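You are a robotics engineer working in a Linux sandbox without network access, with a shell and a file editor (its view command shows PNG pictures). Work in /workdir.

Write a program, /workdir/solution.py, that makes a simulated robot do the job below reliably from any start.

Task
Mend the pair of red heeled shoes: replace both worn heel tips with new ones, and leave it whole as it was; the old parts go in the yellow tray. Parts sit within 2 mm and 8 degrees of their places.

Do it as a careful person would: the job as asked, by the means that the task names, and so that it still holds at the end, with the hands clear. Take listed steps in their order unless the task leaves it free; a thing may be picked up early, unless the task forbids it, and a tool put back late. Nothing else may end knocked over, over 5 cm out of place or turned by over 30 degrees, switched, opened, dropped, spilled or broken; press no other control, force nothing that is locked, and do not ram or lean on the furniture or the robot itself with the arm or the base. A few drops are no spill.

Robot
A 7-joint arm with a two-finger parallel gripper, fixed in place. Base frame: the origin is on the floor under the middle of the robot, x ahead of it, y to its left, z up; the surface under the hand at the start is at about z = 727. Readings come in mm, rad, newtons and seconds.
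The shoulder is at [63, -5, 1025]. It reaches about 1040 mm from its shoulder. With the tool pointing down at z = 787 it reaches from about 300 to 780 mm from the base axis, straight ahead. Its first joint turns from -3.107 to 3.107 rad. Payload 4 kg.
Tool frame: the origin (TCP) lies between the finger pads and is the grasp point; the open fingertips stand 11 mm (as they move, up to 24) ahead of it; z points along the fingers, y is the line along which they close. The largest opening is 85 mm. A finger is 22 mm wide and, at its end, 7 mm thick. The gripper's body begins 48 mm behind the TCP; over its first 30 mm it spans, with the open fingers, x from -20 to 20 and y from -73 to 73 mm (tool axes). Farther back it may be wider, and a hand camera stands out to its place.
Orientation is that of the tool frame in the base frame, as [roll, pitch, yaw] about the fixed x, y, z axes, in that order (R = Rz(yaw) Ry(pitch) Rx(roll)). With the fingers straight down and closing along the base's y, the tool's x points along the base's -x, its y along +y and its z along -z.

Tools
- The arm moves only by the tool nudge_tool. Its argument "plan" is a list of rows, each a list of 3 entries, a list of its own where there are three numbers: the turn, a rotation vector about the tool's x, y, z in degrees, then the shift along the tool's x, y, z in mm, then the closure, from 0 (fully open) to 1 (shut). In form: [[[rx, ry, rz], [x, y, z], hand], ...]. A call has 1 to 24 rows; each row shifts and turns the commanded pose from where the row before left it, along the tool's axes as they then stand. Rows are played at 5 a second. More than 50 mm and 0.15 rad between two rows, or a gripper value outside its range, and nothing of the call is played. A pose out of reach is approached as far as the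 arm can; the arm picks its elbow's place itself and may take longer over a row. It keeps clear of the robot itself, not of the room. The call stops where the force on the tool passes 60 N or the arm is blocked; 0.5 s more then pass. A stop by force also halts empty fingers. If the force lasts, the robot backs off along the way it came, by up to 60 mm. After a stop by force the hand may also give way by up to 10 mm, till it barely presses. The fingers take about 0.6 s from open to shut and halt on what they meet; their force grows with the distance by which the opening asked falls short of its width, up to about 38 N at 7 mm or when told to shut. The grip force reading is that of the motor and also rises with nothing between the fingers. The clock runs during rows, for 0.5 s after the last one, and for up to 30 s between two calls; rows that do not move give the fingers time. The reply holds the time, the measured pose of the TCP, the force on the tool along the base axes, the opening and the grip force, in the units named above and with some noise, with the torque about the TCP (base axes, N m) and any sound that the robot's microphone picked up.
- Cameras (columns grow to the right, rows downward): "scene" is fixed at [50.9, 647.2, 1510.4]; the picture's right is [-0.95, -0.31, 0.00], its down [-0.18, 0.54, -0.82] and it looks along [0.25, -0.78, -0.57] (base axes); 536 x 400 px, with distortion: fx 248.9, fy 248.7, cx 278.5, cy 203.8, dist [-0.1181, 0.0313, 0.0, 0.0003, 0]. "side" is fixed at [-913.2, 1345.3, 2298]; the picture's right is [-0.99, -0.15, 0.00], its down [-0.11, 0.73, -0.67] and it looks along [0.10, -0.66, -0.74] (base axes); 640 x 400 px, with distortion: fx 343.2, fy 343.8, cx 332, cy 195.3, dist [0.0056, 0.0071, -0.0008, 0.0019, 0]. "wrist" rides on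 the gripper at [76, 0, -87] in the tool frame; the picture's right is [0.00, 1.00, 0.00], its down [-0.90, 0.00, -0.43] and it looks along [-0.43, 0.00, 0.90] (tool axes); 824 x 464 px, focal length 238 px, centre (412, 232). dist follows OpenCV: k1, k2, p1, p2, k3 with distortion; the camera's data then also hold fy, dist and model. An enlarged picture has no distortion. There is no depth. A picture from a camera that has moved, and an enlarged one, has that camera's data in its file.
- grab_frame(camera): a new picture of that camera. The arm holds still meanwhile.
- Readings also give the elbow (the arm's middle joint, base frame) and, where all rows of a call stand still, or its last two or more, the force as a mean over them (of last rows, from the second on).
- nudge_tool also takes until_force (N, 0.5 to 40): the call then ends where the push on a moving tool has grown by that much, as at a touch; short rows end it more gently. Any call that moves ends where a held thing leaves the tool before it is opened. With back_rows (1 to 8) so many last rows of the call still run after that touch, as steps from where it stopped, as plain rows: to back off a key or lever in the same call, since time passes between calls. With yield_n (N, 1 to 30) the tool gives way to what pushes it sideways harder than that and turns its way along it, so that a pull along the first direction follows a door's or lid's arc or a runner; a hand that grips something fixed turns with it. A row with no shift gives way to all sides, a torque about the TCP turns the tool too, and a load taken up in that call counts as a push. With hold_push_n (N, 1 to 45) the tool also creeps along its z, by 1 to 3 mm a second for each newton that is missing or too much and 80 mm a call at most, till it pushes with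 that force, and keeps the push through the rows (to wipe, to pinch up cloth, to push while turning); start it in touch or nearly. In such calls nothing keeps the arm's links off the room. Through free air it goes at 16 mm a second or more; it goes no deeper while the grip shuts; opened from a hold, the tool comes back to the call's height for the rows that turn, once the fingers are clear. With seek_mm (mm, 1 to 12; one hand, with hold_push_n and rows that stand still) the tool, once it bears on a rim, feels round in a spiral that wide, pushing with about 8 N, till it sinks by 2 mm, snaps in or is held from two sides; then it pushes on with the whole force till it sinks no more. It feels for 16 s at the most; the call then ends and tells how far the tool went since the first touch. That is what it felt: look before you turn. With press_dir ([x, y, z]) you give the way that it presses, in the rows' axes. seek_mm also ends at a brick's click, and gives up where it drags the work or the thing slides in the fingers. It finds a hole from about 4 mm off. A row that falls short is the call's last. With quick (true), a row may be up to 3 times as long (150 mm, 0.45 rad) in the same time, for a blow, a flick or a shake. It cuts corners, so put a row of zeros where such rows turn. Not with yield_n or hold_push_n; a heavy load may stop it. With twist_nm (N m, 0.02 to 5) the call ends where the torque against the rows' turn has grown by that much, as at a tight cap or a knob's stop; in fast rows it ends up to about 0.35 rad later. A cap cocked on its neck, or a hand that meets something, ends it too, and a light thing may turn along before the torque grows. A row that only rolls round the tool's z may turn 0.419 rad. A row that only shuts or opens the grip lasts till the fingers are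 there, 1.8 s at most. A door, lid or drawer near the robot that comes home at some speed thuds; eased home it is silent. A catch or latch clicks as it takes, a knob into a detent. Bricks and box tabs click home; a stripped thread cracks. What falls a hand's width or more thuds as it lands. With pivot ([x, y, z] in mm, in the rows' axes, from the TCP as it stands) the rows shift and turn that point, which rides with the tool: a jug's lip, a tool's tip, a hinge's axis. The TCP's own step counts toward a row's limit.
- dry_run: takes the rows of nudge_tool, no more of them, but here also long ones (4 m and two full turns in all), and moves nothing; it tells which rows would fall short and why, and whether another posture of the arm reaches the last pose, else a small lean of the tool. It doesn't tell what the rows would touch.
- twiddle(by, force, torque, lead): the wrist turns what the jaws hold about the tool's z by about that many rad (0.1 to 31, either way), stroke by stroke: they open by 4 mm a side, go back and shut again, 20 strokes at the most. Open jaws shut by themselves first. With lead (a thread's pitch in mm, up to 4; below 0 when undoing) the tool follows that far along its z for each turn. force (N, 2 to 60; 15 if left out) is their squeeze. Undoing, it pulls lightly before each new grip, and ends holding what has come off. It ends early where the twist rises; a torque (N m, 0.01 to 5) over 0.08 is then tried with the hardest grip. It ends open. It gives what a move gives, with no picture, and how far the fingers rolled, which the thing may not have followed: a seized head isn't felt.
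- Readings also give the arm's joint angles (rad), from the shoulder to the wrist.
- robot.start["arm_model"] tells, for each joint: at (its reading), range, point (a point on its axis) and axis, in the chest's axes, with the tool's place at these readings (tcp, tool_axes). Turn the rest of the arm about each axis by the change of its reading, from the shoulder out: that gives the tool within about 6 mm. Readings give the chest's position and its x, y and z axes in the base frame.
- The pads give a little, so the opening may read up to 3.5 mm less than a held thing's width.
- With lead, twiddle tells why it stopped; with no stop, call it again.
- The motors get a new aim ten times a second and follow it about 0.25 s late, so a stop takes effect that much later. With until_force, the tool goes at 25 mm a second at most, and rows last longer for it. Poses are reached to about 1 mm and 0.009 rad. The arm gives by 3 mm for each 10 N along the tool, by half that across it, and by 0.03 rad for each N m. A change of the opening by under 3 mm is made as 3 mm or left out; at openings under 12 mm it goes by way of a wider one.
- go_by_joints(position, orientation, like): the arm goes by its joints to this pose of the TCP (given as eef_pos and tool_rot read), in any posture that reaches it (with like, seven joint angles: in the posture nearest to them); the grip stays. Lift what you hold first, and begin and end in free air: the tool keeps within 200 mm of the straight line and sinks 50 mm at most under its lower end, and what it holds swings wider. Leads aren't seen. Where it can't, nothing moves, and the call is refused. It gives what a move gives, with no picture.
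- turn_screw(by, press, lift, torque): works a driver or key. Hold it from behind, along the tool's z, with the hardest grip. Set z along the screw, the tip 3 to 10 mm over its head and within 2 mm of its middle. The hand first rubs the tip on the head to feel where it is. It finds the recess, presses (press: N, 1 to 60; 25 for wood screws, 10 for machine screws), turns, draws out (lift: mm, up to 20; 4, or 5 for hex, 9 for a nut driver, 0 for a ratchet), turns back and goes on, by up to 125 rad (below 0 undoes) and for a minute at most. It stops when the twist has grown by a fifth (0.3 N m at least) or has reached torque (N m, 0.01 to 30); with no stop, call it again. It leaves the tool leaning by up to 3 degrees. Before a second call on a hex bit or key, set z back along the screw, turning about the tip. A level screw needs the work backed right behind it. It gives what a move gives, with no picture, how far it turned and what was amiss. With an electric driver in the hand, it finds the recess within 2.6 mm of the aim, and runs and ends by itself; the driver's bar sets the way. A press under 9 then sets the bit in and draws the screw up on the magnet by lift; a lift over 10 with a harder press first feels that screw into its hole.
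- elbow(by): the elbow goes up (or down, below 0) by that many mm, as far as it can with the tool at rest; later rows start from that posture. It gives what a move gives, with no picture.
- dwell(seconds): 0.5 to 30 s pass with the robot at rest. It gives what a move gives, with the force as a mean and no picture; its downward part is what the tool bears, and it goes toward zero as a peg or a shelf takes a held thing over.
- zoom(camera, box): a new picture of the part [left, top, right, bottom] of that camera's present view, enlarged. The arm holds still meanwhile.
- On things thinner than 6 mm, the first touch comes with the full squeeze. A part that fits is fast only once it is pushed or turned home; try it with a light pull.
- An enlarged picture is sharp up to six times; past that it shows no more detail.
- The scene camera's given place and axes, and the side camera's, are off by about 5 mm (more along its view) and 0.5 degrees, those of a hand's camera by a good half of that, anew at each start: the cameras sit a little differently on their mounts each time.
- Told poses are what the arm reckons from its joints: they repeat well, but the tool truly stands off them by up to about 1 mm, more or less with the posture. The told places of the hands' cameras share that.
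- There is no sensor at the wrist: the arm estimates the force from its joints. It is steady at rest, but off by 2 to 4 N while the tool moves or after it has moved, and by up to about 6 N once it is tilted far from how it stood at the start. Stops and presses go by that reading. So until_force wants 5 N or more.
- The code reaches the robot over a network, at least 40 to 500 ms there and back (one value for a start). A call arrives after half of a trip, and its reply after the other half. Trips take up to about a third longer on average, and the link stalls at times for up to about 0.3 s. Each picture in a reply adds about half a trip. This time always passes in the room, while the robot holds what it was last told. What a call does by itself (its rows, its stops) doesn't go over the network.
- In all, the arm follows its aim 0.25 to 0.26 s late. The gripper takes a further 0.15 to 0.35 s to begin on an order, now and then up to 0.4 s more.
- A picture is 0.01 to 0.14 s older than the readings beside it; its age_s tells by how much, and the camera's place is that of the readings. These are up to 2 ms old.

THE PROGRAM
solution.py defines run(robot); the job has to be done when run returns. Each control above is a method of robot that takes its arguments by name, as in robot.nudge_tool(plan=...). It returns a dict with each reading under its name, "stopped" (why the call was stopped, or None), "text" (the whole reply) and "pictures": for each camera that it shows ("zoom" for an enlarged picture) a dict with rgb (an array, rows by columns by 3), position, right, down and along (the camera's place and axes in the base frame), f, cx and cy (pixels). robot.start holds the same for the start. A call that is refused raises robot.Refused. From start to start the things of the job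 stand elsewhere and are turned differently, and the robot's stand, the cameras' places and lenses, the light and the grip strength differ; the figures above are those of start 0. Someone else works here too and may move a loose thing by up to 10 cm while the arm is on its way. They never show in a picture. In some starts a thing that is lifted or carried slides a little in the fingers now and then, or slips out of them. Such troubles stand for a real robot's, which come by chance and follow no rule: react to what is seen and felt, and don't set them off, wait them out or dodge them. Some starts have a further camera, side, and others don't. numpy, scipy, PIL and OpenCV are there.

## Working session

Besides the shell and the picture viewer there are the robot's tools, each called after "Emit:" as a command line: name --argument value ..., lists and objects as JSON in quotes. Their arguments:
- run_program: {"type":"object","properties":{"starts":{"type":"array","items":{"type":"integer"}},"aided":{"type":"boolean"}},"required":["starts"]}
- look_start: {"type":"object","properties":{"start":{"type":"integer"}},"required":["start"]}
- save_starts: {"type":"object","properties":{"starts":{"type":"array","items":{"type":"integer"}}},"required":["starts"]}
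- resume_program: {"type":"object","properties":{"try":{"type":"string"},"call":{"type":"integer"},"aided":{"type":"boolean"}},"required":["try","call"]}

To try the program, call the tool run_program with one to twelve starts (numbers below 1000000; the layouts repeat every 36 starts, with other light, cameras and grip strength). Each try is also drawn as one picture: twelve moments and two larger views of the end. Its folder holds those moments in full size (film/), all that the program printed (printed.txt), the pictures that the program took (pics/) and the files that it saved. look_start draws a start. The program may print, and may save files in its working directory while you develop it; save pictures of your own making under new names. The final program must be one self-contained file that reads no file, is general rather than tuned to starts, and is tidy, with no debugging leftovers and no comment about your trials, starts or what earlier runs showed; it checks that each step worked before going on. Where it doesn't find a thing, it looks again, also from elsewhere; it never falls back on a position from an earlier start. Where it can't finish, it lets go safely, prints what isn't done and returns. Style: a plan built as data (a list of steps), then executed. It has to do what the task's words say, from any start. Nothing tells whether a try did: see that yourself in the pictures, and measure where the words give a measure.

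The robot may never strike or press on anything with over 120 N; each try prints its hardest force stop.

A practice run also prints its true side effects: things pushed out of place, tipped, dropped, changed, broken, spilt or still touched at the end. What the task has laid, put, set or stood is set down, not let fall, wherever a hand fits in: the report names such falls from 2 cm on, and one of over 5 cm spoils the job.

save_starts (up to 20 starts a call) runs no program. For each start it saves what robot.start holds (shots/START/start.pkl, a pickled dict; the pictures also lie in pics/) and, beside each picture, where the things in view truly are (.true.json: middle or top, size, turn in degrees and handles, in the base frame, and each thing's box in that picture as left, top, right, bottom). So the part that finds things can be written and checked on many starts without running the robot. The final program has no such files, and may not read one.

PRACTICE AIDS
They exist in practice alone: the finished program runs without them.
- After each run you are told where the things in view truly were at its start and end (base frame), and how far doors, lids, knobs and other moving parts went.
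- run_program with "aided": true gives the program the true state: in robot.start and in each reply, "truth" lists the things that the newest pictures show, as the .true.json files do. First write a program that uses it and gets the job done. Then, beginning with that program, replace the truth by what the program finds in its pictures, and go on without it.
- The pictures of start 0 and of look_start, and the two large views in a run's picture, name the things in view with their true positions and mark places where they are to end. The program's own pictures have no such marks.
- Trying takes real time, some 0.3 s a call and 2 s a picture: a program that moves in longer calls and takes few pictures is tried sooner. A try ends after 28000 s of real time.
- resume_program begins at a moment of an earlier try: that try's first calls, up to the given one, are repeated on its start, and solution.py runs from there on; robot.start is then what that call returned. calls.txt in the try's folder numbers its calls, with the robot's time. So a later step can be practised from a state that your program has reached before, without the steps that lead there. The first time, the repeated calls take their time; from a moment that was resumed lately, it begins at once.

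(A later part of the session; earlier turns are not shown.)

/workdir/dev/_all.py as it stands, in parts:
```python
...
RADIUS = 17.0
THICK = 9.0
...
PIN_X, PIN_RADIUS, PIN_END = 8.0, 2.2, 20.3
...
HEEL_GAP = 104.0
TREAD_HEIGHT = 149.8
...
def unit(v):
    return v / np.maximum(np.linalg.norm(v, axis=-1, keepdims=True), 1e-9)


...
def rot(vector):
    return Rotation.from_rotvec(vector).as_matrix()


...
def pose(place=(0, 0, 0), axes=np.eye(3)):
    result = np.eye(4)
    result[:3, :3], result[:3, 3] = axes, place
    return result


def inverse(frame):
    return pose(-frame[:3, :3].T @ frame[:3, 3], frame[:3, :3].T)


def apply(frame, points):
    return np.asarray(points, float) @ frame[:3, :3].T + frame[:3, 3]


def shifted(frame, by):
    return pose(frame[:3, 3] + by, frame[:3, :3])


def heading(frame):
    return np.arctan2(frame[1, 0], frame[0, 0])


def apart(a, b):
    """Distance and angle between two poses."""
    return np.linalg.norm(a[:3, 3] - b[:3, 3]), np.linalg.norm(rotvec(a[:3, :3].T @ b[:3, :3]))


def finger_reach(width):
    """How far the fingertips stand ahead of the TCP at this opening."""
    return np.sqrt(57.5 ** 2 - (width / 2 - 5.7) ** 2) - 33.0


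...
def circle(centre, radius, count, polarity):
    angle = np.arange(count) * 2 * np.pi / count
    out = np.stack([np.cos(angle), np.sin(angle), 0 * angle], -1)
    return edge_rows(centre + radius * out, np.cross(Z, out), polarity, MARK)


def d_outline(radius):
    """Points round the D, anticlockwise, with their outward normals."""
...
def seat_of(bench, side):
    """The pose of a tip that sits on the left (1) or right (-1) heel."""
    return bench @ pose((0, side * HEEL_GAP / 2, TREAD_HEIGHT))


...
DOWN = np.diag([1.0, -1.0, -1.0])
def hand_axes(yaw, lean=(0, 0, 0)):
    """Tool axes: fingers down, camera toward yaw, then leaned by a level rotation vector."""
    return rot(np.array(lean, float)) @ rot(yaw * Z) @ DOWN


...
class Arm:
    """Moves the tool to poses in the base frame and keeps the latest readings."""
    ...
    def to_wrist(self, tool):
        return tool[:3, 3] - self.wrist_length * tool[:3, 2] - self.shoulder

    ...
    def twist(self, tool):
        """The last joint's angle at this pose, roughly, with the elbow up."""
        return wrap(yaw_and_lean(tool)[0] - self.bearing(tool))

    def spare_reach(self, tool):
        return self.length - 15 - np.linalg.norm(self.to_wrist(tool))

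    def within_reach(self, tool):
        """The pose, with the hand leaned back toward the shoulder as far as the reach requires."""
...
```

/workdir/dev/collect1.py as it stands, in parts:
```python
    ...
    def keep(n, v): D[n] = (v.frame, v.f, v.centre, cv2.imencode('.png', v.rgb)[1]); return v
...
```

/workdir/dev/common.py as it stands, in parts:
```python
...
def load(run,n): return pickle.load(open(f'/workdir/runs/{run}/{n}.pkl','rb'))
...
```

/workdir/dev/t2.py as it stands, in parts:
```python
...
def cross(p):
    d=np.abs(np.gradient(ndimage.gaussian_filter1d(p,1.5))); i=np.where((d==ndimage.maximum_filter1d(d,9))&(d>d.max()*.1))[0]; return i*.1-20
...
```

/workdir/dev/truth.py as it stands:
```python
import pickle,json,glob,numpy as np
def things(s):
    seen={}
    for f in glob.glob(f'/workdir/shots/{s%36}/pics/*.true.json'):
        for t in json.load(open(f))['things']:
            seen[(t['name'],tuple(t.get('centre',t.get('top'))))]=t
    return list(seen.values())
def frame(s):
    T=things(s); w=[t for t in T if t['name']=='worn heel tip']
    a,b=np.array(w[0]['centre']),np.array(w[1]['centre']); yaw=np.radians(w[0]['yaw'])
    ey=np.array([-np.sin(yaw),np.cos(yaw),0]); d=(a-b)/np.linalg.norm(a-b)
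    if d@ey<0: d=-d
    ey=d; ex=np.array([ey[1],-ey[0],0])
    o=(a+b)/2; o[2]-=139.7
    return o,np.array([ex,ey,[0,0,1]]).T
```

View /workdir/v/a.png

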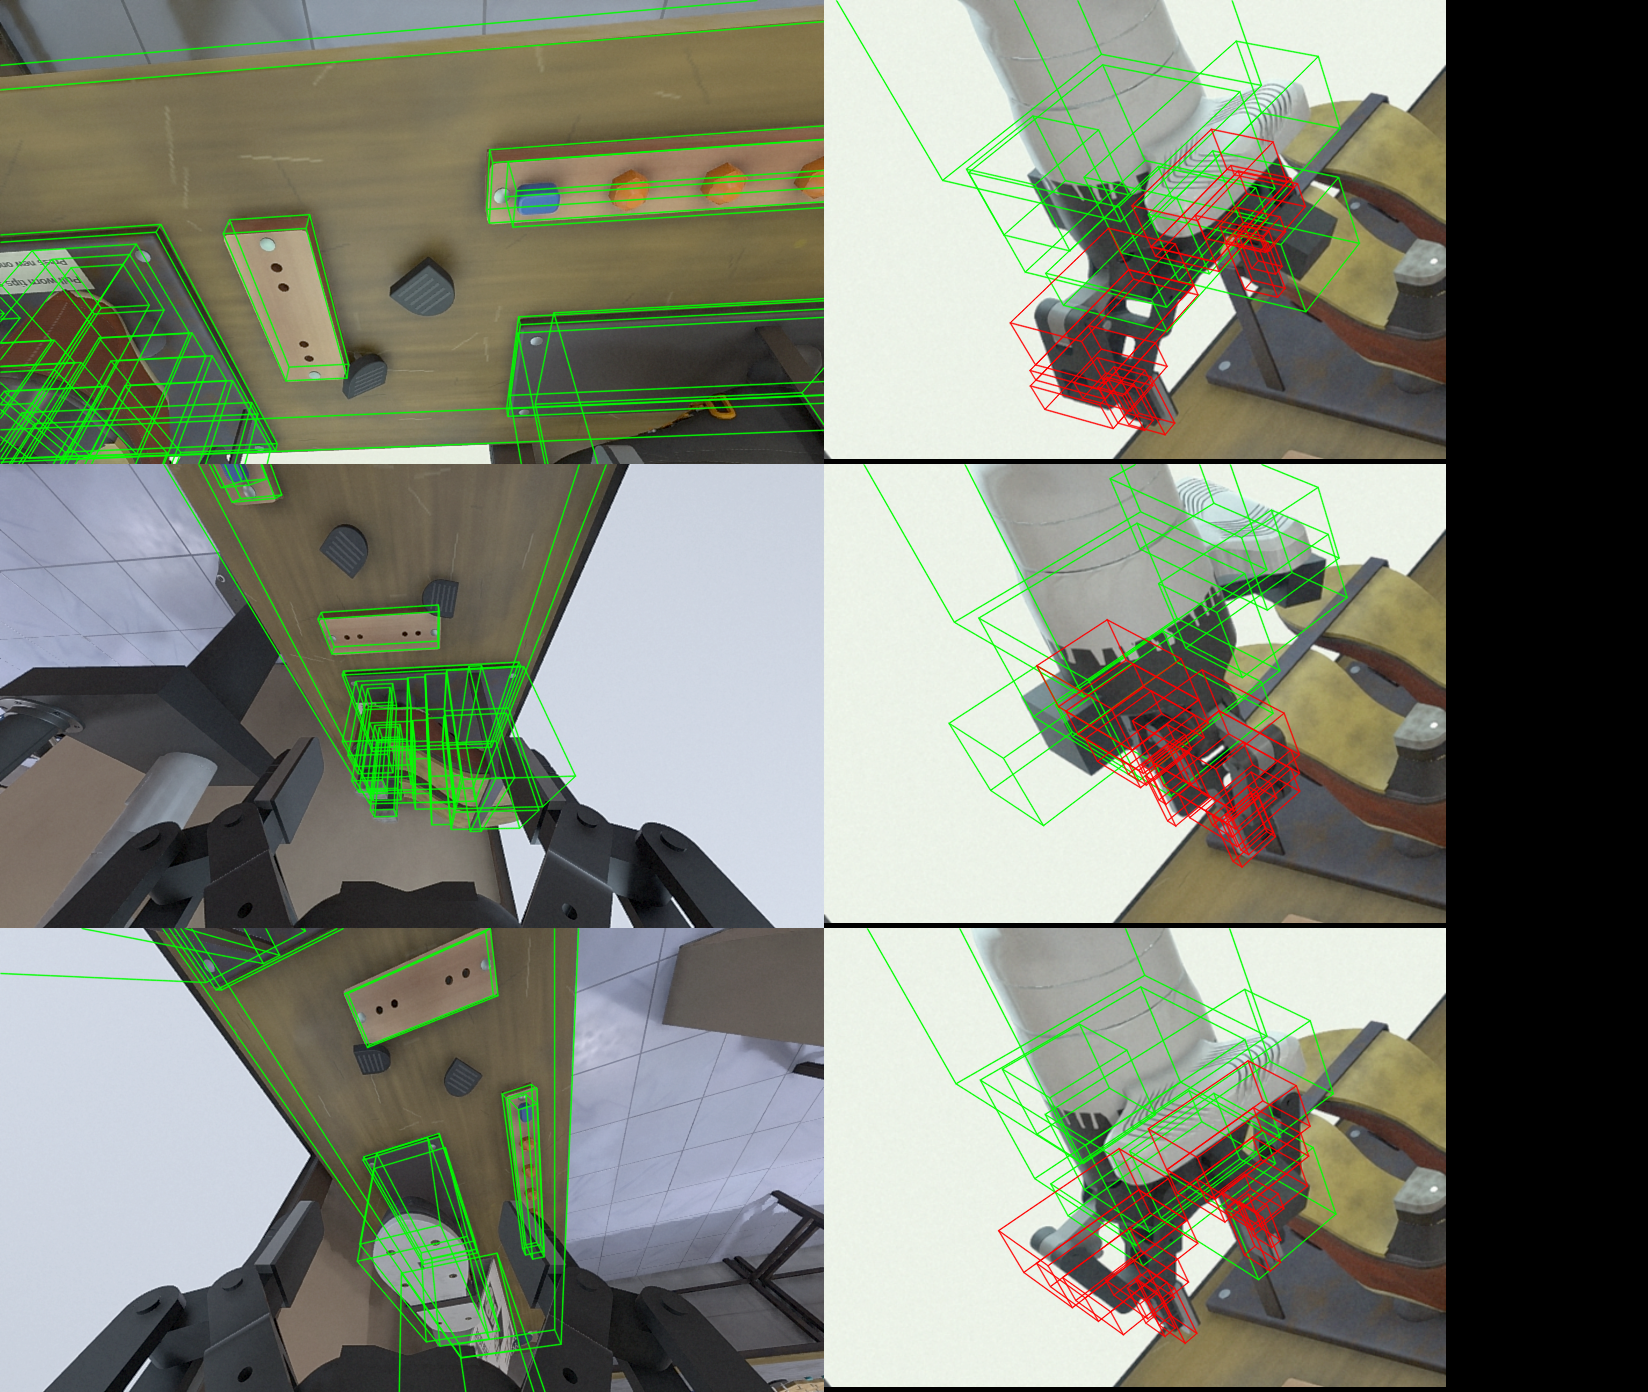

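```bash
cd /workdir/src; cat > d_space.py <<'EOF'
# ---------------------------------------------------------------- room to move
# Boxes are (x0, x1, y0, y1, z0, z1); drums are (radius, z0, z1).

BENCH_TOP = (-118, 210, -450, 1200, -40, 0)
SHOE = [(-31, 45, -33, 33, 0, 100), (-24, 22, -25, 25, 0, 114), (-17, 17, -17, 17, 0, TREAD_HEIGHT - THICK),
        (45, 70, -35, 35, 0, 126), (70, 100, -40, 40, 0, 148), (100, 205, -45, 45, 0, 154)]
FIXTURES = {
    "bench": [BENCH_TOP],
    "walls": [(212, 600, -900, 1200, -40, 900), (-400, 600, -900, -450, -40, 900)],
    "stand": [(-43, 196, -106, 106, 0, 8), (130, 147, -103, 103, 0, 156)],
    "shoes": [np.add(box, np.array([0, 0, 1, 1, 0, 0]) * side * HEEL_GAP / 2) for box in SHOE for side in (1, -1)],
    "block": [(-43, 87, 147, 194, 0, 14.5)],
    "stud rack": [(-73, -39, 295, 622, 0, 14.5), (-66, -46, 305, 612, 0, 30)],
    "boot": [(46, 155, 321, 592, 0, 8), (62, 136, 322, 590, 0, 145), (44, 150, 345, 565, 0, 145)],
    "poster": [(10, 212, 620, 1200, 0, 420)],
}
TRAY_HALF, TRAY_RIM, TRAY_FLOOR = (65, 55), 28.0, 4.0
TRAY = [(-65, 65, -55, 55, 0, TRAY_FLOOR), (-65, -60, -55, 55, 0, TRAY_RIM), (60, 65, -55, 55, 0, TRAY_RIM),
        (-65, 65, -55, -50, 0, TRAY_RIM), (-65, 65, 50, 55, 0, TRAY_RIM)]
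TIP = [(-RADIUS, RADIUS, -RADIUS, RADIUS, -THICK, 0), (-10, 10, -2, 2, -PIN_END, 0)]
HAND_BOXES = [(-28, 28, -38, 38, -85, -62), (30, 100, -22, 22, -125, -80), (40, 85, -48, 48, -175, -130),
              (-66, -30, -20, 20, -128, -82)]
HAND_DRUMS = [(39, -150, -85), (47, -360, -150)]
TRAVEL_HEIGHT = 215.0

TIP_PLATE = np.vstack([d_outline(RADIUS)[0] + h * Z for h in np.linspace(-THICK, 0, 7)]
                      + [[(RADIUS, y, h)] for y in (-RADIUS, RADIUS) for h in np.linspace(-THICK, 0, 7)])
TIP_HULL = np.vstack([TIP_PLATE] + [circle((x, 0, -PIN_END + 0.3), 1.5, 6, 0)[:, :3] for x in (-PIN_X, PIN_X)])


def box_skin(box, spacing):
    ticks = [np.linspace(a, b, int(np.ceil((b - a) / spacing)) + 1) for a, b in np.reshape(box, (3, 2))]
    points = np.stack(np.meshgrid(*ticks), -1).reshape(-1, 3)
    return points[(np.isclose(points, box[0::2]) | np.isclose(points, box[1::2])).any(1)]


@functools.cache
def hand_skin(width):
    """Groups of points on the hand, in the tool's frame, each with the margin that it must keep."""
    face, end = width / 2, finger_reach(width)
    knuckle = min(68, 54 + 0.5 * width)
    pad = box_skin((-11, 11, face, face + 7, end - 24, end), 4)
    links = np.vstack([box_skin(box, 10) for box in (
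        (-8, 8, face + 7, face + 13, end - 40, end - 11), (-14, 14, face, face + 18, end - 48, end - 36),
        (-19.5, 19.5, face - 4, face + 32, end - 62, end - 44), (-19.5, 19.5, 20, knuckle, -88, -58),
        (-19.5, 19.5, face, (face + 32 + knuckle) / 2, -58, end - 62))])
    body = np.vstack([box_skin(box, 16) for box in HAND_BOXES]
                     + [circle(z * Z, radius, 16, 0)[:, :3] for radius, low, high in HAND_DRUMS
                        for z in np.linspace(low, high, 8)])
    mirror = np.array([1, -1, 1])
    return [(np.vstack([pad, pad * mirror]), 0.8), (np.vstack([links, links * mirror]), 2.5), (body, 4.0)]


class Room:
    """What stands about, as groups of boxes that each have a frame."""

    def __init__(self, bench, others=()):
        self.bench = bench
        groups = [(bench, sum(FIXTURES.values(), []))] + list(others)
        self.groups = [(inverse(frame), np.array(boxes, float)[:, 0::2], np.array(boxes, float)[:, 1::2])
                       for frame, boxes in groups]

    def distance(self, points, most):
        """The least distance from these points to anything, up to most."""
        for into, low, high in self.groups:
            local = apply(into, points)
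            near = ((local.max(0) > low - most) & (local.min(0) < high + most)).all(1)
            if near.any():
                gaps = np.maximum(np.maximum(low[near, None] - local, local - high[near, None]), 0)
                most = min(most, np.sqrt((gaps ** 2).sum(2).min()))
        return most

    def clearance(self, tools, width, enough=6.0):
        """The room that the hand has to spare at these poses, up to enough; below 0 it has too little."""
        for points, margin in hand_skin(round(width)):
            for tool in tools:
                enough = min(enough, self.distance(apply(tool, points), enough + margin) - margin)
                if enough < 0:
                    return enough
        return enough

    def in_sight(self, eye, points):
        """Which points no tall fixture hides from the eye."""
        into, low, high = self.groups[0]
        start, ends = apply(into, eye), apply(into, points)
        clear = np.ones(ends.shape[:-1], bool)
        ray = np.where(np.abs(ends - start) < 1e-6, 1e-6, ends - start)
        for a, b in zip(low, high):
            if b[2] > 50:
                near, far = (a - start) / ray, (b - start) / ray
                clear &= np.maximum(np.minimum(near, far).max(-1), 0) > np.minimum(np.maximum(near, far).min(-1), 1)
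        return clear


# ---------------------------------------------------------------- grasps
# A grasp is the tool's pose in the tip's frame, with the width between the pads and a cost.

def square_grasps():
    """Grasps flat on two opposite walls of the plate that leave its underside free."""
    for quarter, pitch in itertools.product(range(4), np.radians(np.arange(-35, 26, 5))):
        axes = hand_axes(quarter * np.pi / 2) @ rot(pitch * Y)
        depth = min(7.5, 10.5 - 11 * abs(np.sin(pitch)))
        pad_end = np.array([0 if quarter % 2 else 3, 0, -depth])
        yield pose(pad_end - finger_reach(2 * RADIUS) * axes[:, 2], axes), 2 * RADIUS, (pitch / 0.3) ** 2


def rough_grasps(tip):
    """Grasps in any direction that hold the plate by friction, for a tip that lies in this pose."""
    offsets = np.array(list(itertools.product(np.arange(-9, 10, 3), np.arange(-2, 18, 1.5))))
    for spin, roll, pitch in itertools.product(np.radians(np.arange(0, 360, 15)), np.radians([0, -15, 15, -30, 30]),
                                               np.radians(np.arange(-180, 180, 15))):
        axes = hand_axes(spin) @ rot(roll * X) @ rot(pitch * Y)
        down = -tip[2, :3] @ axes
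        if down[2] < np.cos(np.radians(53)):
            continue
        local = (TIP_PLATE + THICK / 2 * Z) @ axes
        low, high = local[:, 1].min(), local[:, 1].max()
        touches = [local[np.abs(local[:, 1] - side) < 0.5][:, ::2] for side in (low, high)]
        skew = np.linalg.norm(touches[0][:, None] - touches[1], axis=2).min() / (high - low)
        if skew > 0.33:
            continue
        hold = np.min([np.minimum(11 - np.abs(t[:, 0] - offsets[:, :1]), offsets[:, 1:] - t[:, 1]).max(1)
                       for t in touches], 0)
        sink = offsets @ down[::2] + 11 * abs(down[0]) + (high - low + 22) / 2 * abs(down[1])
        slanted = 0.5 * (abs(np.sin(2 * spin)) + abs(roll) / 0.4)
        for least in (2.5, 4.0, 6.0):
            if (hold >= least).any():
                x, z = offsets[np.argmin(np.where(hold >= least, sink + 0.05 * np.abs(offsets[:, 0]), np.inf))]
                place = axes @ (x, (low + high) / 2, z - finger_reach(high - low)) - THICK / 2 * Z
                yield pose(place, axes), high - low, 6 * skew + slanted + 6 / least


def overhang(grasp, width):
    """How far the pads stand out below the plate."""
    corners = [(x, y * width / 2, finger_reach(width)) for x in (-11, 11) for y in (-1, 1)]
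    return -THICK - apply(grasp, corners)[:, 2].min()


def resting_postures():
    """Axes in which a tip stays when let go, each with a cost: best are those with the tread up."""
    return [(np.eye(3), 0.0), (rot(0.61 * X), 0.5), (rot(-0.61 * X), 0.5),
            (rot(np.pi / 2 * X), 8.0), (rot(-np.pi / 2 * X), 8.0), (rot(np.pi / 2 * Y), 8.0)]


def stood_on(place, axes):
    """The pose in which a tip with these axes stands on this point."""
    hull = TIP_HULL @ axes.T
    return pose(place - np.append((hull.min(0) + hull.max(0))[:2] / 2, hull[:, 2].min()), axes)


EOF
cat > f_plan.py <<'EOF'
# ---------------------------------------------------------------- planning

class Planner:
    """Chooses grasps and places that the arm reaches and the hand has room for."""

    def __init__(self, arm, room):
        self.arm, self.room = arm, room

    def way_up(self, tool):
        """Poses from this one up to the travel height, first sliding out along the pads."""
        out = unit(Z - tool[2, 1] * tool[:3, 1])
        poses = [shifted(tool, step * out) for step in (0, 12, 24, 36)]
        start = poses[-1]
        rise = max(self.room.bench[2, 3] + TRAVEL_HEIGHT - start[2, 3], 0)
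        return poses + [self.arm.within_reach(shifted(start, share * rise * Z)) for share in (0.25, 0.5, 0.75, 1)]

    def strain(self, tool):
        """How awkward a pose is for the arm; infinite where it is out of reach."""
        spare = self.arm.spare_reach(shifted(tool, 36 * Z))
        if spare < 0 or np.linalg.norm(self.arm.to_wrist(tool)[:2]) < 230:
            return np.inf
        lean = np.arccos(np.clip(-tool[2, 2], -1, 1))
        return (lean / 0.7) ** 2 + 3 * max(abs(self.arm.twist(tool)) - 2.3, 0) + max(30 - spare, 0) / 30

    def best(self, options):
        """Of (cost, tool, width, result), the cheapest with room for the hand: (cost, opening, result)."""
        choice = (np.inf, None, None)
        for cost, tool, width, result in sorted(options, key=lambda option: option[0]):
            if cost >= choice[0]:
                break
            for play, extra in ((12, 0.0), (7, 0.8)):
                spare = self.room.clearance([tool], width + play)
                if spare >= 0:
                    spare = self.room.clearance(self.way_up(tool)[1:], width + play, spare)
                total = cost + extra + 3 * (1 - spare / 6) ** 2
                if spare >= 0 and total < choice[0]:
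                    choice = (total, width + play, result)
        return choice

    def can_seat(self, seat, grasp, width):
        tool = seat @ grasp
        return (overhang(grasp, width) < 4 and -grasp[2, 2] > np.cos(0.72) and self.strain(tool) < np.inf
                and self.room.clearance([shifted(tool, 6 * Z)], width + 12) >= 0)

    def grasp_to_seat(self, tip, seat):
        """A grasp with which the tip can go straight onto the heel."""
        return self.best([(cost + self.strain(tip @ grasp) + self.strain(seat @ grasp), tip @ grasp, width, (grasp, width))
                          for grasp, width, cost in square_grasps()
                          if tip[2, 2] > 0.5 and abs((tip @ grasp)[2, 1]) < 0.3 and self.can_seat(seat, grasp, width)])

    def grasp_to_move(self, tip, righting):
        """Any grasp that lifts the tip; with righting, one that can then lay it down tread up."""
        options = []
        for grasp, width, cost in itertools.chain(rough_grasps(tip), square_grasps()):
            tool = tip @ grasp
            if -tool[2, 2] > np.cos(np.radians(53)):
                if righting:
                    cost += min((extra + (np.arccos(np.clip(-(axes @ grasp[:3, :3])[2, 2], -1, 1)) / 0.8) ** 2
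                                 for axes, extra in resting_postures() if self.can_lay(axes, grasp, width)), default=30)
                options.append((cost + self.strain(tool), tool, width, (grasp, width)))
        return self.best(options)

    @staticmethod
    def can_lay(axes, grasp, width):
        """Whether the fingers stay above a flat top as the tip comes to rest with these axes."""
        tool = stood_on(1.5 * Z, axes) @ grasp
        corners = [(x, y * (width / 2 + 10.5), finger_reach(width)) for x in (-11, 11) for y in (-1, 1)]
        return -tool[2, 2] > np.cos(np.radians(53)) and apply(tool, corners)[:, 2].min() > 0.9

    def place_on_bench(self, grasp, width, near):
        """An open spot to lay the held tip on, as the tool's pose there."""
        bench, spots = self.room.bench, []
        for x, y in itertools.product(range(-60, 150, 20), range(-300, 300, 20)):
            spot = apply(bench, (x, y, 0))
            ring = circle(spot + 7 * Z, 42, 24, 0)[:, :3]
            if self.room.distance(np.vstack([ring, (ring + spot + 7 * Z) / 2]), 3) >= 3:
                headroom = self.room.distance((spot + 110 * Z)[None], 100)
                spots.append(((100 - headroom) / 15 + np.linalg.norm(spot - near) / 150, spot))
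        options = []
        for (spot_cost, spot), (axes, cost) in itertools.product(sorted(spots, key=lambda s: s[0])[:12], resting_postures()):
            if self.can_lay(axes, grasp, width):
                for yaw in np.arange(12) * np.pi / 6:
                    tool = stood_on(spot + 1.5 * Z, rot(yaw * Z) @ axes) @ grasp
                    options.append((spot_cost + cost + self.strain(tool) + 0.2 * apart(tool, self.arm.tool)[1],
                                    tool, width, tool))
        return self.best(options)

    def place_in_tray(self, tray, grasp, width, taken):
        """A spot on the tray's floor, apart from the tips already there, as the tool's pose."""
        options = []
        for x, y, quarter, lean in itertools.product((-30, 0, 30), (-14, 0, 14), range(4), (0, 0.15, 0.3, 0.45)):
            spot = apply(tray, (x, y, TRAY_FLOOR + 1))
            crowding = sum(max(55 - np.linalg.norm((spot - other[:3, 3])[:2]), 0) for other in taken) / 10
            axes = hand_axes(heading(tray) + quarter * np.pi / 2, lean * unit(np.cross(spot - self.arm.shoulder, Z)))
            tool = stood_on(spot, axes @ grasp[:3, :3].T) @ grasp
            tool = shifted(tool, max(spot[2] + 3 - apply(tool, hand_skin(round(width) + 12)[0][0])[:, 2].min(), 0) * Z)
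            cost = crowding + abs(y) / 20 + (x == 0) + 0.3 * apart(tool, self.arm.tool)[1]
            options.append((cost + self.strain(tool), tool, width, tool))
        return self.best(options)


EOF
cd ../dev; cat > t7.py <<'EOF'
from common import *
from truth import things, frame
class Fake: pass
for s in range(36):
    r=Fake(); r.start=pickle.load(open(f'../shots/{s}/start.pkl','rb')); arm=Arm(r); o,R=frame(s); B=pose(o,R)
    tips=[t for t in things(s) if t['name']=='black heel tip']; tray=B@pose((23,-200,0))
    def mk(t,sg):
        A=rot(Z*np.radians(t['yaw']))@rot(X*sg*np.radians(t['tilt'])); T=pose(np.array(t['centre'])+A@Z*10.15,A)
        return shifted(T,Z*(o[2]-apply(T,TIP_HULL)[:,2].min()))
    for i,t in enumerate(tips):
        for sg in ((1,-1) if t['tilt']>20 else (1,)):
            T=mk(t,sg); room=Room(B,[(tray,TRAY),(mk(tips[1-i],1),TIP)]); P=Planner(arm,room)
            if room.distance(apply(T,TIP_PLATE[TIP_PLATE[:,2]>-5]),1)==0: continue
            t0=time.time(); c,op,g=P.grasp_to_seat(T,seat_of(B,1))
            tag=f"{s} {apply(inverse(B),T[:3,3]).round()} yaw {np.degrees(heading(inverse(B)@T)):.0f} tilt {sg*t['tilt']}"
            if g is not None:
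                if c>3.5: print(tag,f'seat cost {c:.1f} open {op} pitch {np.degrees(np.arccos(-g[0][2,2])):.0f} clr {room.clearance([T@g[0]],op):.1f}')
            else:
                c,op,g=P.grasp_to_move(T,True)
                if g is None: print(tag,'NONE'); continue
                arm.tool=T@g[0]; pl=P.place_on_bench(*g,T[:3,3])
                print(tag,f'ROUGH cost {c:.1f} open {op:.0f} w {g[1]:.0f} lean {np.degrees(np.arccos(-(T@g[0])[2,2])):.0f} clr {room.clearance([T@g[0]],op):.1f} t {time.time()-t0:.1f}', pl[2] is not None and (apply(inverse(B),pl[2][:3,3]).round(),round(pl[0],1)))
    g=pose((3,0,16),DOWN); arm.tool=seat_of(B,1)@g; c,op,tool=Planner(arm,Room(B,[(tray,TRAY)])).place_in_tray(tray,g,34,[])
    if c>2: print(s,'tray',c)
EOF
python3 t7.py
```

```text
1 [ 26. 132.  17.] yaw 180 tilt -37 ROUGH cost 2.2 open 46 w 34 lean 23 clr 5.4 t 0.8 (array([ -0., 244.,  38.]), np.float64(1.7))
6 [110. 148.  20.] yaw -63 tilt 0 seat cost 4.0 open 46.0 pitch 15 clr 0.5
8 [ 29. 122.  18.] yaw -117 tilt 38 ROUGH cost 7.5 open 46 w 34 lean 31 clr 1.9 t 1.1 (array([-61., 247.,  32.]), np.float64(2.3))
11 [-60. -31.  20.] yaw -161 tilt 0 ROUGH cost 3.0 open 52 w 40 lean 30 clr 6.0 t 1.1 (array([  12., -199.,   36.]), np.float64(2.1))
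12 [-64.  -5.  17.] yaw -140 tilt 35 ROUGH cost 3.8 open 53 w 41 lean 30 clr 2.7 t 1.4 (array([-60., 242.,  32.]), np.float64(2.8))
17 [176. 151.  20.] yaw -93 tilt 0 ROUGH cost 4.9 open 52 w 40 lean 45 clr 2.4 t 1.4 (array([ -1., 244.,  37.]), np.float64(2.4))
21 [ 28. 127.  18.] yaw 75 tilt 38 NONE
22 [178. 140.  20.] yaw 168 tilt 0 ROUGH cost 5.4 open 52 w 40 lean 45 clr 3.1 t 1.4 (array([ -7., 248.,  36.]), np.float64(2.7))
23 [ 54. 123.  17.] yaw -47 tilt -35 ROUGH cost 5.8 open 53 w 41 lean 30 clr 1.7 t 1.1 (array([-61., 240.,  34.]), np.float64(1.5))
25 [-61.  92.  17.] yaw -28 tilt 37 ROUGH cost 4.2 open 54 w 42 lean 22 clr 3.8 t 1.0 (array([-65., 247.,  35.]), np.float64(1.9))
26 [125. 125.  20.] yaw 43 tilt 0 seat cost 8.1 open 41.0 pitch 35 clr 1.9
27 [106. 191.  17.] yaw 141 tilt 37 seat cost 5.8 open 46.0 pitch 25 clr 1.3
28 [145. 135.  20.] yaw -35 tilt 0 ROUGH cost 3.8 open 52 w 40 lean 30 clr 2.8 t 1.2 (array([ -1., 245.,  36.]), np.float64(1.8))
30 [133. 130.  17.] yaw -129 tilt 35 seat cost 4.1 open 46.0 pitch 10 clr 0.7
31 [-13. 125.  17.] yaw 131 tilt -37 ROUGH cost 5.0 open 53 w 41 lean 14 clr 1.7 t 1.2 (array([-45., 236.,  29.]), np.float64(2.0))
32 [144. 261.  20.] yaw 14 tilt 0 ROUGH cost 2.6 open 53 w 41 lean 30 clr 6.0 t 1.1 (array([ -4., 234.,  37.]), np.float64(1.6))
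35 [-61. -66.  17.] yaw -25 tilt 36 ROUGH cost 7.1 open 42 w 35 lean 26 clr 0.1 t 1.2 (array([ -58., -295.,   38.]), np.float64(2.3))
35 [ 60. 220.  20.] yaw 118 tilt 0 ROUGH cost 1.8 open 53 w 41 lean 15 clr 6.0 t 0.9 (array([ -0., 238.,  38.]), np.float64(0.6))
```

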